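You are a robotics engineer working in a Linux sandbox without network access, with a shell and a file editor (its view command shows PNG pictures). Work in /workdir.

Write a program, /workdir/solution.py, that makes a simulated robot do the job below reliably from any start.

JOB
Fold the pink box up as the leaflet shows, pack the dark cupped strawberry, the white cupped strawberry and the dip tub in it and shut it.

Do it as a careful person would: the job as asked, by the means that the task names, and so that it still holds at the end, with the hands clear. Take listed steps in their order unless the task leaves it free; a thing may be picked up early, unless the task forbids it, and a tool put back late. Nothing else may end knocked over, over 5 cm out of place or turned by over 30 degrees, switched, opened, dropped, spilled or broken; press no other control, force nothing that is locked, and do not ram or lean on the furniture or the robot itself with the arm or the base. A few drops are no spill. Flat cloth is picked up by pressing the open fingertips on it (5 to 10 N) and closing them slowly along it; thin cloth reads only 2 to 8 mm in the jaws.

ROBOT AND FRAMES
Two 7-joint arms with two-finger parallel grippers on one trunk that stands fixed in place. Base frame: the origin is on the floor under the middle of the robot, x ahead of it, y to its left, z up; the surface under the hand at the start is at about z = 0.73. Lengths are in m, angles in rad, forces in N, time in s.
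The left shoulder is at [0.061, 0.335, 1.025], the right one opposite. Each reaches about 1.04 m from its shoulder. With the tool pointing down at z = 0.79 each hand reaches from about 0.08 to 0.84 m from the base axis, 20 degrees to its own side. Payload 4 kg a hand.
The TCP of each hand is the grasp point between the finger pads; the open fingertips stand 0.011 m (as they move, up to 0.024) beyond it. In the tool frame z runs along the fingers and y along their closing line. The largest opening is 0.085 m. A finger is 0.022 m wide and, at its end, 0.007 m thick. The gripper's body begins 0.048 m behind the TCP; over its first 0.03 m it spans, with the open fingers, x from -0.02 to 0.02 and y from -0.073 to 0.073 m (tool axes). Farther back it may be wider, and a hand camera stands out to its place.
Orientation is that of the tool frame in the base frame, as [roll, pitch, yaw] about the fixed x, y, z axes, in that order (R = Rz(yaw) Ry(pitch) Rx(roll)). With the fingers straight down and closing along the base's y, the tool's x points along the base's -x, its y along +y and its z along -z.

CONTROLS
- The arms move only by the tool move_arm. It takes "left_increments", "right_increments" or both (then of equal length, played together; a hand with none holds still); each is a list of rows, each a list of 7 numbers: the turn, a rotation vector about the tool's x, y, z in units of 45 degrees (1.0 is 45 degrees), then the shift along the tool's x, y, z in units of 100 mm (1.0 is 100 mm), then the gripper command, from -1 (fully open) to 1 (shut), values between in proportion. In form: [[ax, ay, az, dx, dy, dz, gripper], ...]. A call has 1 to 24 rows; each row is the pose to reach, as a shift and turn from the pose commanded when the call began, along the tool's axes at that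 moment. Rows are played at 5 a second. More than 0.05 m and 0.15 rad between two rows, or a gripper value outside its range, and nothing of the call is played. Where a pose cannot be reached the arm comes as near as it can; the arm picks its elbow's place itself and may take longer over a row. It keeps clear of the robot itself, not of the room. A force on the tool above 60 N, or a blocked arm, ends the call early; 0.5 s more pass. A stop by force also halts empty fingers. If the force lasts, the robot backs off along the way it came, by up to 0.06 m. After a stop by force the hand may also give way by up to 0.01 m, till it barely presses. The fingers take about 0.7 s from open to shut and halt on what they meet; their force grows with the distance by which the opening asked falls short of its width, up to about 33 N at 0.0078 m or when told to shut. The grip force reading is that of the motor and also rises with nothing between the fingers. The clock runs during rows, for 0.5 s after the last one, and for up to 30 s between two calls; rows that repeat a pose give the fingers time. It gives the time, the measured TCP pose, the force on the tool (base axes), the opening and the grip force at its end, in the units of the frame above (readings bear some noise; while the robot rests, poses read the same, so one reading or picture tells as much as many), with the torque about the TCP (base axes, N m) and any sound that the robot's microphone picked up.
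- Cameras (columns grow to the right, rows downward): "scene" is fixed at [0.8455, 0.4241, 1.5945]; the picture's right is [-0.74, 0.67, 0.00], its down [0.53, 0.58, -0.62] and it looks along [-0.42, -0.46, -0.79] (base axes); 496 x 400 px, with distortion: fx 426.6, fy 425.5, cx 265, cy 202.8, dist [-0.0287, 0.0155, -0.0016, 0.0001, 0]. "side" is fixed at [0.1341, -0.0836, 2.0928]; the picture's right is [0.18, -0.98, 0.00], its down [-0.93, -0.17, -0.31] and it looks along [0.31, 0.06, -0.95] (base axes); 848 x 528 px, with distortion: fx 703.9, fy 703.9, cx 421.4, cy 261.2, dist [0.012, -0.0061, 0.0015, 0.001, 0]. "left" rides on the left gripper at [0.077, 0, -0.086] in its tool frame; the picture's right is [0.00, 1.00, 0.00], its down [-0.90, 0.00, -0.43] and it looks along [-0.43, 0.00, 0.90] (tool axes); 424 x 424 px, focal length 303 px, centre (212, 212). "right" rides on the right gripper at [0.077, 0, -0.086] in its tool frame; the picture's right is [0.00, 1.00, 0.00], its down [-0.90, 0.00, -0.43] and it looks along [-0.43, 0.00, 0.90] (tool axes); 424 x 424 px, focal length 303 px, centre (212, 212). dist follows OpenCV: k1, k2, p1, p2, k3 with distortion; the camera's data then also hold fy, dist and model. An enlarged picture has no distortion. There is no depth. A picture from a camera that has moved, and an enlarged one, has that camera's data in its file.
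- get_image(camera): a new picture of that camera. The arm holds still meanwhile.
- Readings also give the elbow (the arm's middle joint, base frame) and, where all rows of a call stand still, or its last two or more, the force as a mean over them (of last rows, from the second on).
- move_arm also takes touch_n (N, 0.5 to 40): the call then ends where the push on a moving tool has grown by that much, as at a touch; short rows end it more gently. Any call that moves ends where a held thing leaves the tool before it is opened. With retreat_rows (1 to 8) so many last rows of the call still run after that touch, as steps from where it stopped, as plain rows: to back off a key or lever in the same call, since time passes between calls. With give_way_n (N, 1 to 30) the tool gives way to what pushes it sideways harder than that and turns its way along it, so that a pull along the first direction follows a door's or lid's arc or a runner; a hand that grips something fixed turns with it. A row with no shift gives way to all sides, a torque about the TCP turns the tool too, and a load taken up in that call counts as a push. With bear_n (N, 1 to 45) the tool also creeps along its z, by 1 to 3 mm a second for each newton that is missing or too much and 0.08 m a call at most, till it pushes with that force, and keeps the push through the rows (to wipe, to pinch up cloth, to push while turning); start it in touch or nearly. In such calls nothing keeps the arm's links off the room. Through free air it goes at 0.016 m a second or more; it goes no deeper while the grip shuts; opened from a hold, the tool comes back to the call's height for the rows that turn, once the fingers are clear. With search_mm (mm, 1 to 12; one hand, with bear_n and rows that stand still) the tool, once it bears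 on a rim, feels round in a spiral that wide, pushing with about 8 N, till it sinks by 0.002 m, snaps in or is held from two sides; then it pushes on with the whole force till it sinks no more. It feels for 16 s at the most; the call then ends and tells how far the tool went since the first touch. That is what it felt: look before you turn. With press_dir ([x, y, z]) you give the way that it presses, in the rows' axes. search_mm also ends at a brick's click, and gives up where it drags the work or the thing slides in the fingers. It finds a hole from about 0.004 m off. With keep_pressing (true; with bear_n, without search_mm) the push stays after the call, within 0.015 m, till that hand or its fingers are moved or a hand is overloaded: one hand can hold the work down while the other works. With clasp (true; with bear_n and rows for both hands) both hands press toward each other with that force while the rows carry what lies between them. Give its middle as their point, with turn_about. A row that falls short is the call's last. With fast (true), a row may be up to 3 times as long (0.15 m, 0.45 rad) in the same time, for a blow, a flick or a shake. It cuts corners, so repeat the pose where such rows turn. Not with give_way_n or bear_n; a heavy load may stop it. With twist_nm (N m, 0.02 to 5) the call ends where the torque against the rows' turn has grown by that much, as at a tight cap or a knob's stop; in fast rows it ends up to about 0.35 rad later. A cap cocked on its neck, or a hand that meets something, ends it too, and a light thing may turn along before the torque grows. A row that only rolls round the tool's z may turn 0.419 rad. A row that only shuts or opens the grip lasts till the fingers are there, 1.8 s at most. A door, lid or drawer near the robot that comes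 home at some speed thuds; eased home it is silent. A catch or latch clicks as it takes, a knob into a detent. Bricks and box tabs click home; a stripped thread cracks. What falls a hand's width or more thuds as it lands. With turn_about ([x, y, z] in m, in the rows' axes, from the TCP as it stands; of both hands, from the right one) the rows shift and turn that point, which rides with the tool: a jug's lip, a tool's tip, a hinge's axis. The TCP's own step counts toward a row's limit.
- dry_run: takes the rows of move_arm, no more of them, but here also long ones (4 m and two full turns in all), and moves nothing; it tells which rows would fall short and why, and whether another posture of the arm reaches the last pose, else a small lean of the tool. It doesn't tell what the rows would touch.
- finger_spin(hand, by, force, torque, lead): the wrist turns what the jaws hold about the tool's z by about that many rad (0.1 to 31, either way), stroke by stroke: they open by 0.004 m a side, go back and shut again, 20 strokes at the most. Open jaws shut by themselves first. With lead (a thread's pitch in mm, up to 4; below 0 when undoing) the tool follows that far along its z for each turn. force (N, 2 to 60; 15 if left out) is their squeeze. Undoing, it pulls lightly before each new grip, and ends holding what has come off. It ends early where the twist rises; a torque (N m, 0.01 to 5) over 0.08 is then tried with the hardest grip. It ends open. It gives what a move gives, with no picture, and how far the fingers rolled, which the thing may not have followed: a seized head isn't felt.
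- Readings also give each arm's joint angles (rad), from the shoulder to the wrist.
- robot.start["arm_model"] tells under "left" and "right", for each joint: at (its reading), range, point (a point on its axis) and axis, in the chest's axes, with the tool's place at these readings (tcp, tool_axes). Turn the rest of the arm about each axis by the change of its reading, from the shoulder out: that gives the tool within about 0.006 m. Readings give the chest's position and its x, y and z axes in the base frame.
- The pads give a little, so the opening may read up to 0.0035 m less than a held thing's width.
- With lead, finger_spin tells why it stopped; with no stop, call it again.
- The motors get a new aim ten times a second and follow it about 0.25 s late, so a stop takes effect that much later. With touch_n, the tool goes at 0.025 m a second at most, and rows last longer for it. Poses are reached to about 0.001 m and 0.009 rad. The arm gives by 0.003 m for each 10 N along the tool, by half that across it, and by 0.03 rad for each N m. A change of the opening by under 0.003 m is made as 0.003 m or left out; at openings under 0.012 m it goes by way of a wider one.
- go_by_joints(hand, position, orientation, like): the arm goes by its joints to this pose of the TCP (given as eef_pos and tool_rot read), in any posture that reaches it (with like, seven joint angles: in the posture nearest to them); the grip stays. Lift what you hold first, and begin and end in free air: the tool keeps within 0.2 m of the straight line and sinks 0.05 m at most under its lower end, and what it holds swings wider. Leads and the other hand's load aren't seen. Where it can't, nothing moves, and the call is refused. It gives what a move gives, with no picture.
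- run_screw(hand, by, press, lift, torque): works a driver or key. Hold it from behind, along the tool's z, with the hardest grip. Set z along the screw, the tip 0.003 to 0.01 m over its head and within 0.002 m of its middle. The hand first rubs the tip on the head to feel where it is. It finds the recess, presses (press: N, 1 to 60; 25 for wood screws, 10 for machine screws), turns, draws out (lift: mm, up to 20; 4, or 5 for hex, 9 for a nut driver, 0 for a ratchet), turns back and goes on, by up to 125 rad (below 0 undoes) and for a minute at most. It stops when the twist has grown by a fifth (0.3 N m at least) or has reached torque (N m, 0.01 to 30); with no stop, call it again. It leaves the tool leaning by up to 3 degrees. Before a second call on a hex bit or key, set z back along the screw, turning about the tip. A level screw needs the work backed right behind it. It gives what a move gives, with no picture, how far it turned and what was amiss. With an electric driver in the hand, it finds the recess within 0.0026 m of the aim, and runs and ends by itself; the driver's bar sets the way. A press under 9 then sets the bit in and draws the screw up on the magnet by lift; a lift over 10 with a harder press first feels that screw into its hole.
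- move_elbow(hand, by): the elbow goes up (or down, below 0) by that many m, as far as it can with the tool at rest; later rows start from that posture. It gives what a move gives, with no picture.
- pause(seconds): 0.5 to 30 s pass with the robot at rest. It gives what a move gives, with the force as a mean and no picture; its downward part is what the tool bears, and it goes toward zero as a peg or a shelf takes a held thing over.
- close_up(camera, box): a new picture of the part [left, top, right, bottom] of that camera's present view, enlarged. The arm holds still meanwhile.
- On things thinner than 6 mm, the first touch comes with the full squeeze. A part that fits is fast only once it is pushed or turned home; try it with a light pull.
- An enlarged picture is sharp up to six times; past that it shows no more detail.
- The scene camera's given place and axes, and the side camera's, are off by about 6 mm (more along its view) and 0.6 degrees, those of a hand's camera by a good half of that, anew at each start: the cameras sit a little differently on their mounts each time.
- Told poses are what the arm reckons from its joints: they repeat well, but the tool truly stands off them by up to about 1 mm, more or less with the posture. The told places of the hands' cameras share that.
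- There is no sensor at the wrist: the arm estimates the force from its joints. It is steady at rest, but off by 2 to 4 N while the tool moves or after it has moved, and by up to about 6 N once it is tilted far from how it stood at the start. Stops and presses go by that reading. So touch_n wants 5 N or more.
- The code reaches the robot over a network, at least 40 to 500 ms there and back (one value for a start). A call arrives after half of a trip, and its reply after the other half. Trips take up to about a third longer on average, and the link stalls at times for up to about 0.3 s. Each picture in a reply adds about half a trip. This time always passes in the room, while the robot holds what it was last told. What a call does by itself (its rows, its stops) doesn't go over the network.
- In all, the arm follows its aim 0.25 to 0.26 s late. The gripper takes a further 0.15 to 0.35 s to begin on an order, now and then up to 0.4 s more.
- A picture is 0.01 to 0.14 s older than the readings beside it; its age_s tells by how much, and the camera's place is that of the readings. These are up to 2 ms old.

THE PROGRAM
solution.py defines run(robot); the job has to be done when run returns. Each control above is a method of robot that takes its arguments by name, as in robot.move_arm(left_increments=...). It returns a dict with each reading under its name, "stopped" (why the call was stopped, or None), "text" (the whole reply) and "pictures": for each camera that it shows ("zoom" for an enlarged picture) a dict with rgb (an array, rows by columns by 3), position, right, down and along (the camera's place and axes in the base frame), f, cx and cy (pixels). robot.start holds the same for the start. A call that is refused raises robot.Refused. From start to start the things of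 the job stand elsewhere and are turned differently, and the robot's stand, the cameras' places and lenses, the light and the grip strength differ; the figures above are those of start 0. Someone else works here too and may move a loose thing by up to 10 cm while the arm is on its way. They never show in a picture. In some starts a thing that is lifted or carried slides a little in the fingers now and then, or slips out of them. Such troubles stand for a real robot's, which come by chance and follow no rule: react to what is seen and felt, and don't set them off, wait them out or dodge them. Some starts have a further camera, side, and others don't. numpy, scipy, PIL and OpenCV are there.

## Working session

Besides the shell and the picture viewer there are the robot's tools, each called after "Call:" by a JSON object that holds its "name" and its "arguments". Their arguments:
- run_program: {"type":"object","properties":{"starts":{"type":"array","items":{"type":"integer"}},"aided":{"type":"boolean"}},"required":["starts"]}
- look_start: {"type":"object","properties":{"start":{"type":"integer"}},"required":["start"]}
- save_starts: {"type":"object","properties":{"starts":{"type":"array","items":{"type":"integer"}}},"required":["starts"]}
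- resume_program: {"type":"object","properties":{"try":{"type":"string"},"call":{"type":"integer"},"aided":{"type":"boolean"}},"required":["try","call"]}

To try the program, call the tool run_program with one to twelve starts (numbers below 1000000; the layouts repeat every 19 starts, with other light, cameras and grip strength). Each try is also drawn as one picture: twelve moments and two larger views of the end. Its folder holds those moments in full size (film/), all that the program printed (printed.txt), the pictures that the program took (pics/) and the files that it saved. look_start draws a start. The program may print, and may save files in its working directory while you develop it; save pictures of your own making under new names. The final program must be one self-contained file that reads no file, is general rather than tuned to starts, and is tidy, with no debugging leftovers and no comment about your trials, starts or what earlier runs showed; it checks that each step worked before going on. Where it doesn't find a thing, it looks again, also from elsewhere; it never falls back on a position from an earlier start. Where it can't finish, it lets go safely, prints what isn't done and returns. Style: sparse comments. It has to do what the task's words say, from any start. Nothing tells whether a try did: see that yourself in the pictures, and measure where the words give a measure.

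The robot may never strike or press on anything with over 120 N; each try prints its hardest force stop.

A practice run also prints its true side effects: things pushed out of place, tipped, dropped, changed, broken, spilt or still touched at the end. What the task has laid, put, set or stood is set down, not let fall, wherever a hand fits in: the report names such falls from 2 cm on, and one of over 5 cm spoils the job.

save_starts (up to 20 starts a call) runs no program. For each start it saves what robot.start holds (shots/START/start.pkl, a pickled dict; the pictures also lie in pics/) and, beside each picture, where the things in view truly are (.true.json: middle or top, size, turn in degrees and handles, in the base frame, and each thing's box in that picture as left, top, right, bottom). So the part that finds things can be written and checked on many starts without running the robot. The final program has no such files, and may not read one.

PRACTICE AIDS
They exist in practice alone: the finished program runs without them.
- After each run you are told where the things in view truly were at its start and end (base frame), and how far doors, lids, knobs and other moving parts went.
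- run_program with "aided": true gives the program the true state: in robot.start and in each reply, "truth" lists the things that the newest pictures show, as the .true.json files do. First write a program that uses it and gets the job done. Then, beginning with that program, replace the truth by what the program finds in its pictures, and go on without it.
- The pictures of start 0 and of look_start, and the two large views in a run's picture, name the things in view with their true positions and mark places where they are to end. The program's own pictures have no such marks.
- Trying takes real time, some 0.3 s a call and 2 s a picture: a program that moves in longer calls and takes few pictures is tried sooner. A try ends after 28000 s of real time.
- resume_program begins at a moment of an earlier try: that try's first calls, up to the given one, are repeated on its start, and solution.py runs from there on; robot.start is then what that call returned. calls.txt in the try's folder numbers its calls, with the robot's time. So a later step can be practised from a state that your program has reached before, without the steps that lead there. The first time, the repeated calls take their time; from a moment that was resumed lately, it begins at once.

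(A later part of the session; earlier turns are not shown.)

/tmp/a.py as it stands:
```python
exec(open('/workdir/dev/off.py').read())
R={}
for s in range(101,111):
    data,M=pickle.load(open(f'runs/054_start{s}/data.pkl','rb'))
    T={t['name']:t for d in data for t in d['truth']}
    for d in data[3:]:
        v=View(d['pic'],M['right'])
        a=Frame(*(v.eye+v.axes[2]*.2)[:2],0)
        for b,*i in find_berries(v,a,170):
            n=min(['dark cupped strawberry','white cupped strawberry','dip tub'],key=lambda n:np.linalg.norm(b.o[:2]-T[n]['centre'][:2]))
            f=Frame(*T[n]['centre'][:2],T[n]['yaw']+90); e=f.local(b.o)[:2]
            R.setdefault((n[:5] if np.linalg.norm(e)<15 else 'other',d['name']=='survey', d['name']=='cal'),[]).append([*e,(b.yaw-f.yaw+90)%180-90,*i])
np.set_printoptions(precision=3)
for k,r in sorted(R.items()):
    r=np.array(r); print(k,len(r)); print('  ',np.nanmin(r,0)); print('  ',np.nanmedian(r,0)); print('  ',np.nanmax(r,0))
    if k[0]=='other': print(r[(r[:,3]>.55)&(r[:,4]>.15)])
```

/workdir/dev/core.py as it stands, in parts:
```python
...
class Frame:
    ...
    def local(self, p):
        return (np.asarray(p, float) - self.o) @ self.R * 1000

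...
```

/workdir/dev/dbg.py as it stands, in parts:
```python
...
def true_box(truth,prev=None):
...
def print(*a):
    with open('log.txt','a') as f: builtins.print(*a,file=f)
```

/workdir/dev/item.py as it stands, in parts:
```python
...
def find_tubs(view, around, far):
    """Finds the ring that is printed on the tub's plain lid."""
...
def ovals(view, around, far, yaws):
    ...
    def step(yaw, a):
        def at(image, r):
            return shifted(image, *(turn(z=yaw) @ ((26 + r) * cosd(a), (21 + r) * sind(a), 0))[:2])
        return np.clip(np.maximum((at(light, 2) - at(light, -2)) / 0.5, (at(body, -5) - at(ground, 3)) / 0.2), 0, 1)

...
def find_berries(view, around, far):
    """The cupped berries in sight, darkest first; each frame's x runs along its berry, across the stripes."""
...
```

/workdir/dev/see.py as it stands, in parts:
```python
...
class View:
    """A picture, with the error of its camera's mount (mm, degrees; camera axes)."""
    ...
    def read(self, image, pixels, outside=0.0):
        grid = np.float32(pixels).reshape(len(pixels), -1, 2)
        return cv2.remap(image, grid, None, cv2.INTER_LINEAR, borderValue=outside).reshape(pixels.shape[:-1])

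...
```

View /workdir/view/m.png

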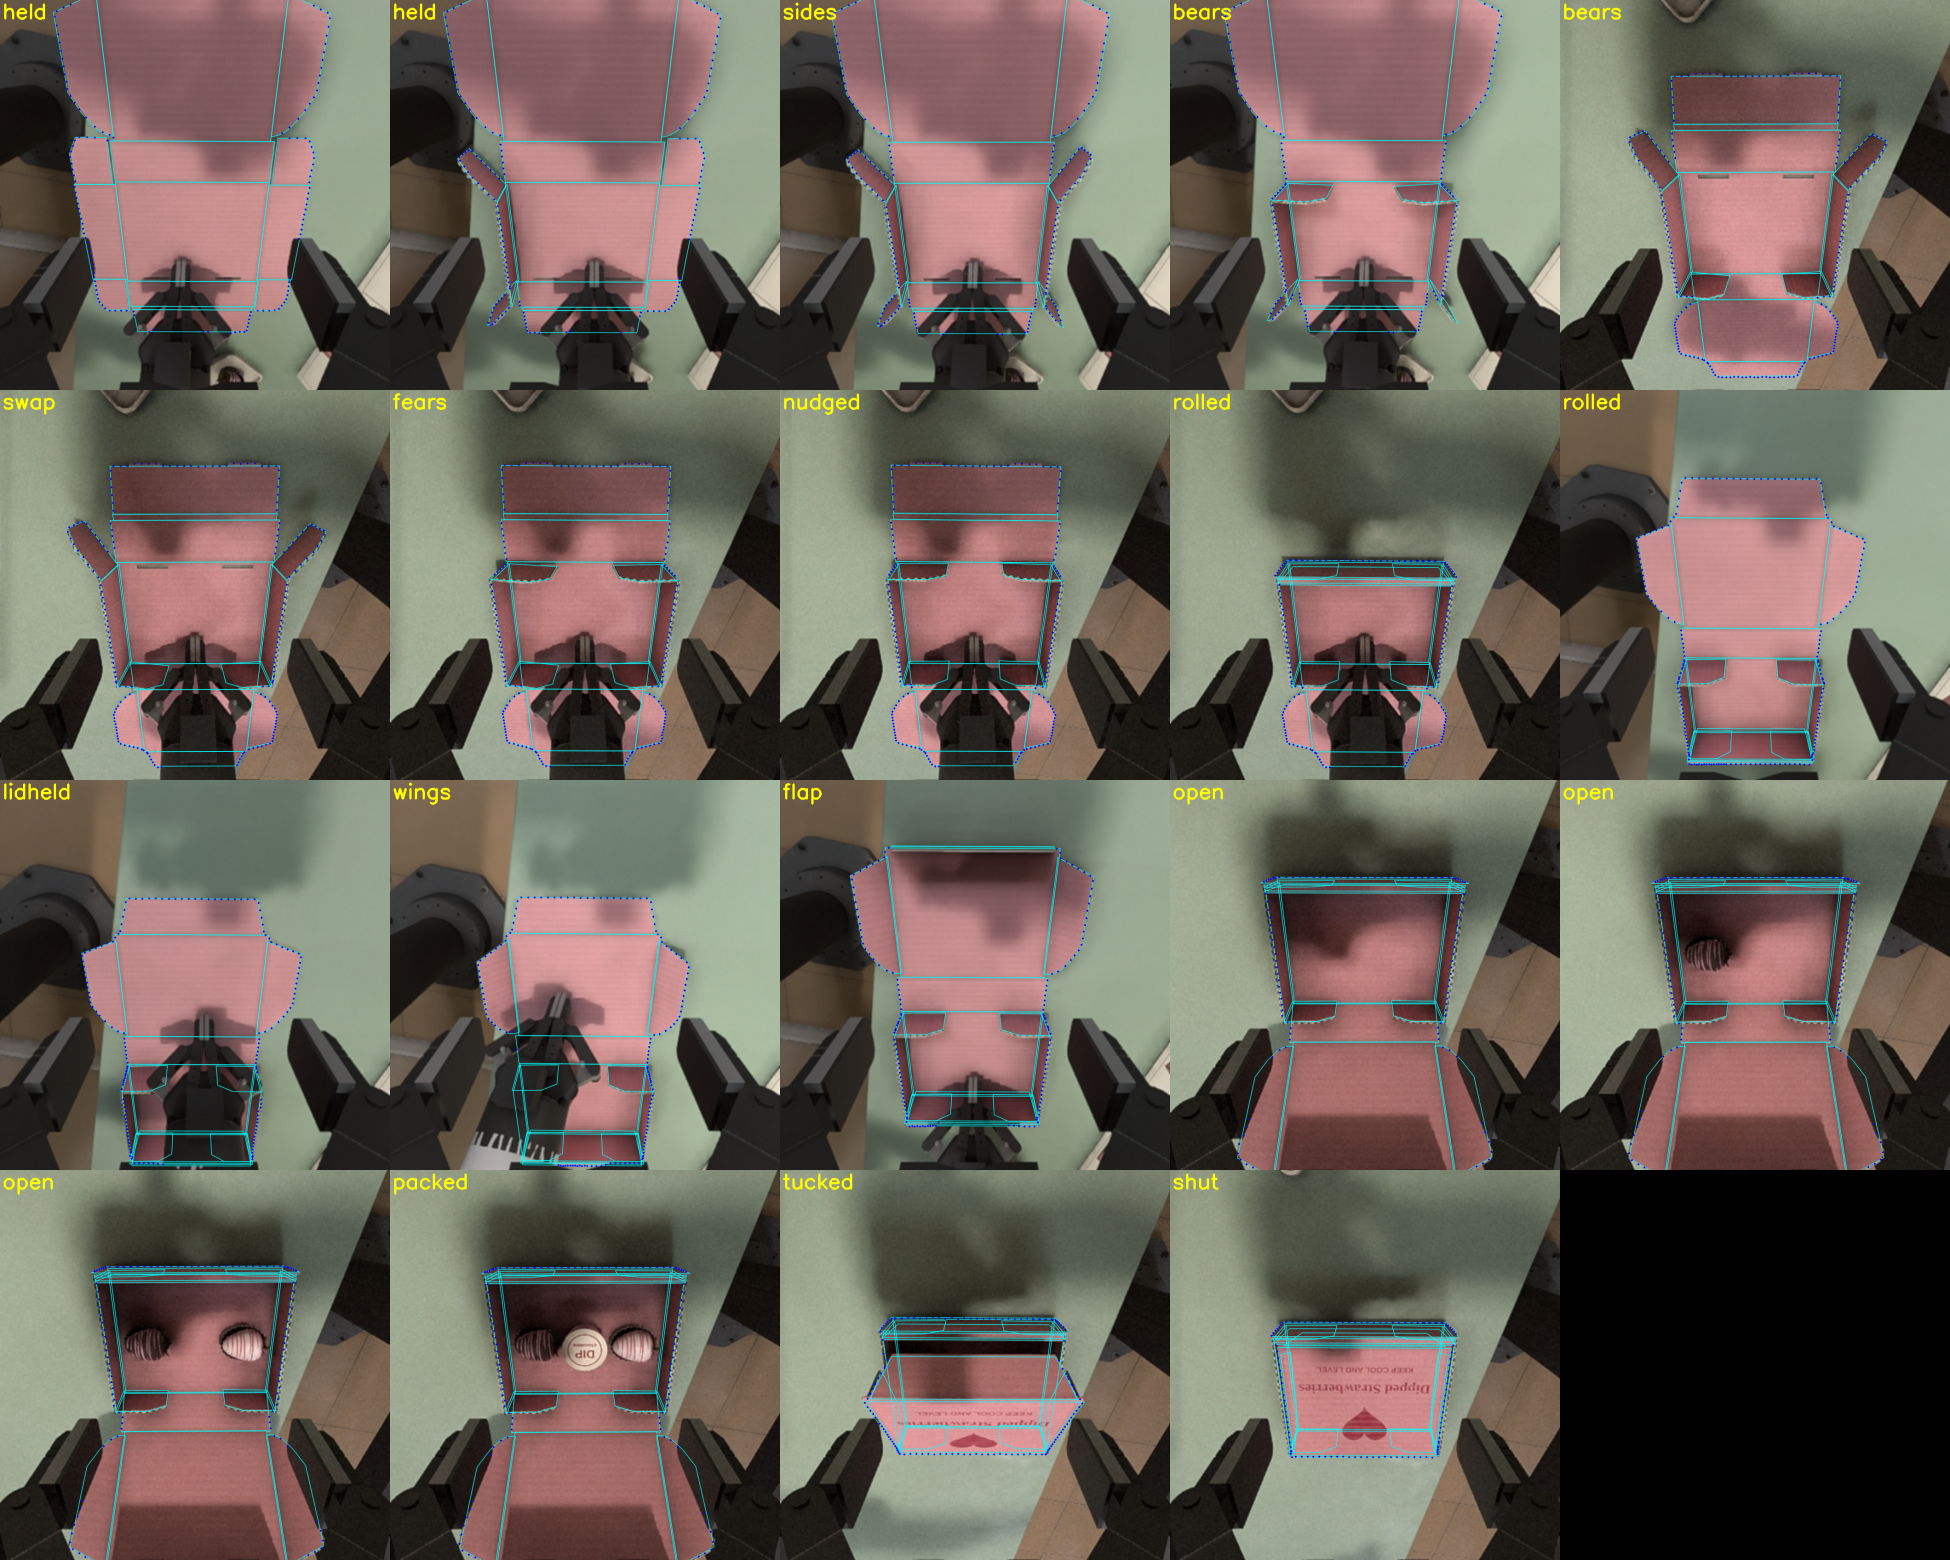

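```bash
cd /workdir && cat runs/*/printed.txt runs/*/log.txt 2>/dev/null | grep -E ">>|stopped|STOP" | sed -E 's/[0-9]+(\.[0-9]+)?/N/g' | cut -c1-220 | sort | uniq -c | sort -rn | head -30; tail -5 runs/051_start0/calls.txt | cut -c1-200
```

```text
     59    >> N hardest press of base, trunk or arm so far: N N
     17    >> N stopped in row N (right hand): the force on the tool passed its limit at N N (the readings are from after the stop); the commanded pose is now the measured one
     16    >> N stops so far: N, the hardest at N N
     14 STOP stopped in row N (right hand): the force on the tool changed by as muc
      8    >> N stopped in row N (left hand): the force on the tool passed its limit at N N (the readings are from after the stop); the commanded pose is now the measured one
      5    >> N stopped in row N (left hand): the held thing left the tool; the commanded pose is now the measured one
      4    >> N right hand out of reach, approached as far as the arm can: row N
      4    >> N left hand out of reach, approached as far as the arm can: row N
      3    >> N the right upper arm leant on something, up to N N
      3    >> N stopped in row N (right hand): the arm was blocked; the commanded pose is now the measured one
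      2    >> N stopped in row N (right hand): the held thing left the tool; the commanded pose is now the measured one
      2    >> N stopped in row N (right hand): the force on the tool changed by as much as was asked; the commanded pose now lies on the row's line, as far along as the tool got
      2    >> N heard: click, click
      1 dict_keys(['stopped', 'text', 'time', 'left_eef_pos', 'left_tool_rot', 'left_contact_force', 'left_wrist_torque', 'left_opening', 'left_gripper_force', 'left_joint angles', 'left_elbow', 'right_eef_pos', 'right_tool_rot'
      1 ['stopped', 'text', 'time', 'left_eef_pos', 'left_tool_rot', 'left_contact_force', 'left_wrist_torque', 'left_opening', 'left_gripper_force', 'left_joint angles', 'left_elbow', 'right_eef_pos', 'right_tool_rot', 'right_c
      1 STOP stopped in row N (right hand): the force on the tool changed by as much as was asked; the commanded pose now lies on the row's line, as far along as the tool got
      1 STOP stopped in row N (left hand): the force on the tool changed by as much as was asked; the commanded pose now lies on the row's line, as far along as the tool got
      1 <class 'list'> dict_keys(['stopped', 'text', 'time', 'left_eef_pos', 'left_tool_rot', 'left_contact_force', 'left_wrist_torque', 'left_opening', 'left_gripper_force', 'left_joint angles', 'left_elbow', 'right_eef_pos', '
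238 524.4 s move_arm
239 525.5 s move_arm
240 528.1 s move_arm
241 528.2 s get_image
242 531.2 s move_arm
```

```bash
cd /workdir && cat > /tmp/c.py <<'E'
exec(open('/workdir/dev/off.py').read())
L=[pickle.load(open(f,'rb')) for f in sorted(glob.glob('runs/051_start0/look*.pkl'))]
M=pickle.load(open('runs/051_start0/M.pk','rb'))
for d in L:
    if d['name'] in('open','packed'):
        t=true_box(d['truth']); v=View(d['pic'],M['right'])
        print(d['name'],[(t.local(b.o)[:2].round(0),np.round(i,2)) for b,*i in find_berries(v,t,75)],[t.local(b.o)[:2] for b in find_tubs(v,t,75)])
E
python3 /tmp/c.py; sed -i 's|(at(body, -5) - at(ground, 3)) / 0.2)|abs(at(body, -5) - at(ground, 3)) / 0.2)|' dev/item.py; python3 /tmp/c.py; python3 /tmp/a.py
```

```text
open [] []
open [(array([53., -1.]), array([0.67, 0.38, 1.4 ], dtype=float32))] []
open [(array([-54.,  -0.]), array([0.66, 0.51, 0.46], dtype=float32)), (array([53., -1.]), array([0.65, 0.42, 1.35], dtype=float32))] []
packed [(array([-54.,   1.]), array([0.64, 0.47, 0.39], dtype=float32))] [array([-0.,  1.])]
open [] []
open [(array([53., -2.]), array([0.75, 0.38, 1.41], dtype=float32))] []
open [(array([-54.,  -0.]), array([0.85, 0.51, 0.46], dtype=float32)), (array([53., -2.]), array([0.72, 0.43, 1.35], dtype=float32))] []
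packed [(array([-54.,   1.]), array([0.84, 0.49, 0.42], dtype=float32)), (array([-4.,  6.]), array([0.73, 0.18, 0.29], dtype=float32)), (array([53., -1.]), array([0.71, 0.36, 1.42], dtype=float32))] [array([-0.,  1.])]
('dark ', False, False) 43
   [-2.267 -1.747 -3.12   0.728  0.22   1.062]
   [-0.205  0.159  1.326  0.869  0.352  1.788]
   [ 2.821  1.655 10.31   0.964  0.498  2.418]
('dark ', False, True) 4
   [ -2.578  -2.873 -56.202   0.466   0.045   1.369]
   [-0.629  0.307  6.637  0.773  0.352  1.542]
   [ 1.387  1.576 12.855  0.933  0.435  1.808]
('dark ', True, False) 17
   [-1.687 -1.83  -4.969  0.769  0.259  1.464]
   [0.071 0.045 2.028 0.92  0.457 1.802]
   [2.941 1.95  9.535 0.982 0.548 2.397]
('dip t', False, False) 15
   [-13.39  -10.509 -51.48    0.537   0.114   0.236]
   [  6.981  -8.557 -30.783   0.608   0.259   0.704]
   [11.292  9.882 38.165  0.743  0.413  1.188]
('dip t', True, False) 1
   [  0.877  -9.896 -61.16    0.574   0.117   0.574]
   [  0.877  -9.896 -61.16    0.574   0.117   0.574]
   [  0.877  -9.896 -61.16    0.574   0.117   0.574]
('other', False, False) 40
   [-169.572 -170.333  -77.324    0.501    0.002   -0.381]
   [-24.663 -13.088   4.17    0.582   0.109   1.397]
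   [148.639 148.92   88.689   0.698   0.344   2.089]
[[ -91.83   -71.314  -24.629    0.689    0.192    1.154]
 [ -14.413  -16.346   50.304    0.561    0.214    0.199]
 [  59.777  -93.533   55.439    0.63     0.209    1.32 ]
 [ -13.736   17.973  -32.7      0.578    0.268    0.222]
 [  61.678  -24.548   54.863    0.605    0.204    1.07 ]
 [ -13.108   18.417  -51.2      0.582    0.197    0.44 ]
 [ -56.862   80.711  -70.714    0.623    0.225    0.164]
 [ 128.925  -14.95    67.666    0.592    0.224    1.586]
 [ -78.017  109.544  -77.324    0.63     0.224    0.314]
 [ -11.425   18.487  -25.439    0.558    0.336    0.423]
 [ -14.835   16.625  -22.63     0.59     0.344    0.373]
 [ -14.527   14.534  -50.025    0.616    0.241    0.406]
 [-153.684  -14.122   76.693    0.601    0.31     1.348]]
('other', False, True) 58
   [-455.202 -428.746  -89.179    0.487    0.007   -0.66 ]
   [-45.23   -1.047  10.855   0.544   0.057   1.597]
   [435.075 429.697  89.374   0.681   0.159   2.288]
[]
('other', True, False) 11
   [-126.803 -117.41   -82.448    0.509    0.002   -0.515]
   [ 65.769 -22.799 -12.71    0.555   0.009   1.633]
   [202.055 119.722  51.618   0.617   0.148   2.08 ]
[]
('white', False, False) 60
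   [-3.365 -1.299 -4.583  0.704  0.374  0.718]
   [-0.283  0.188  2.269  0.797  0.481  1.15 ]
   [ 4.531  4.348 15.751  0.88   0.612  1.656]
('white', False, True) 2
   [-6.927 -2.395 -8.854  0.641  0.225  0.623]
   [-1.014 -1.799  0.792  0.663  0.255  0.919]
   [ 4.898 -1.203 10.437  0.686  0.284  1.215]
('white', True, False) 18
   [-4.081 -3.588  0.745  0.682  0.246  0.713]
   [ 0.219 -0.303  2.948  0.81   0.383  0.964]
   [ 2.517  1.95  16.674  0.918  0.535  1.444]
```

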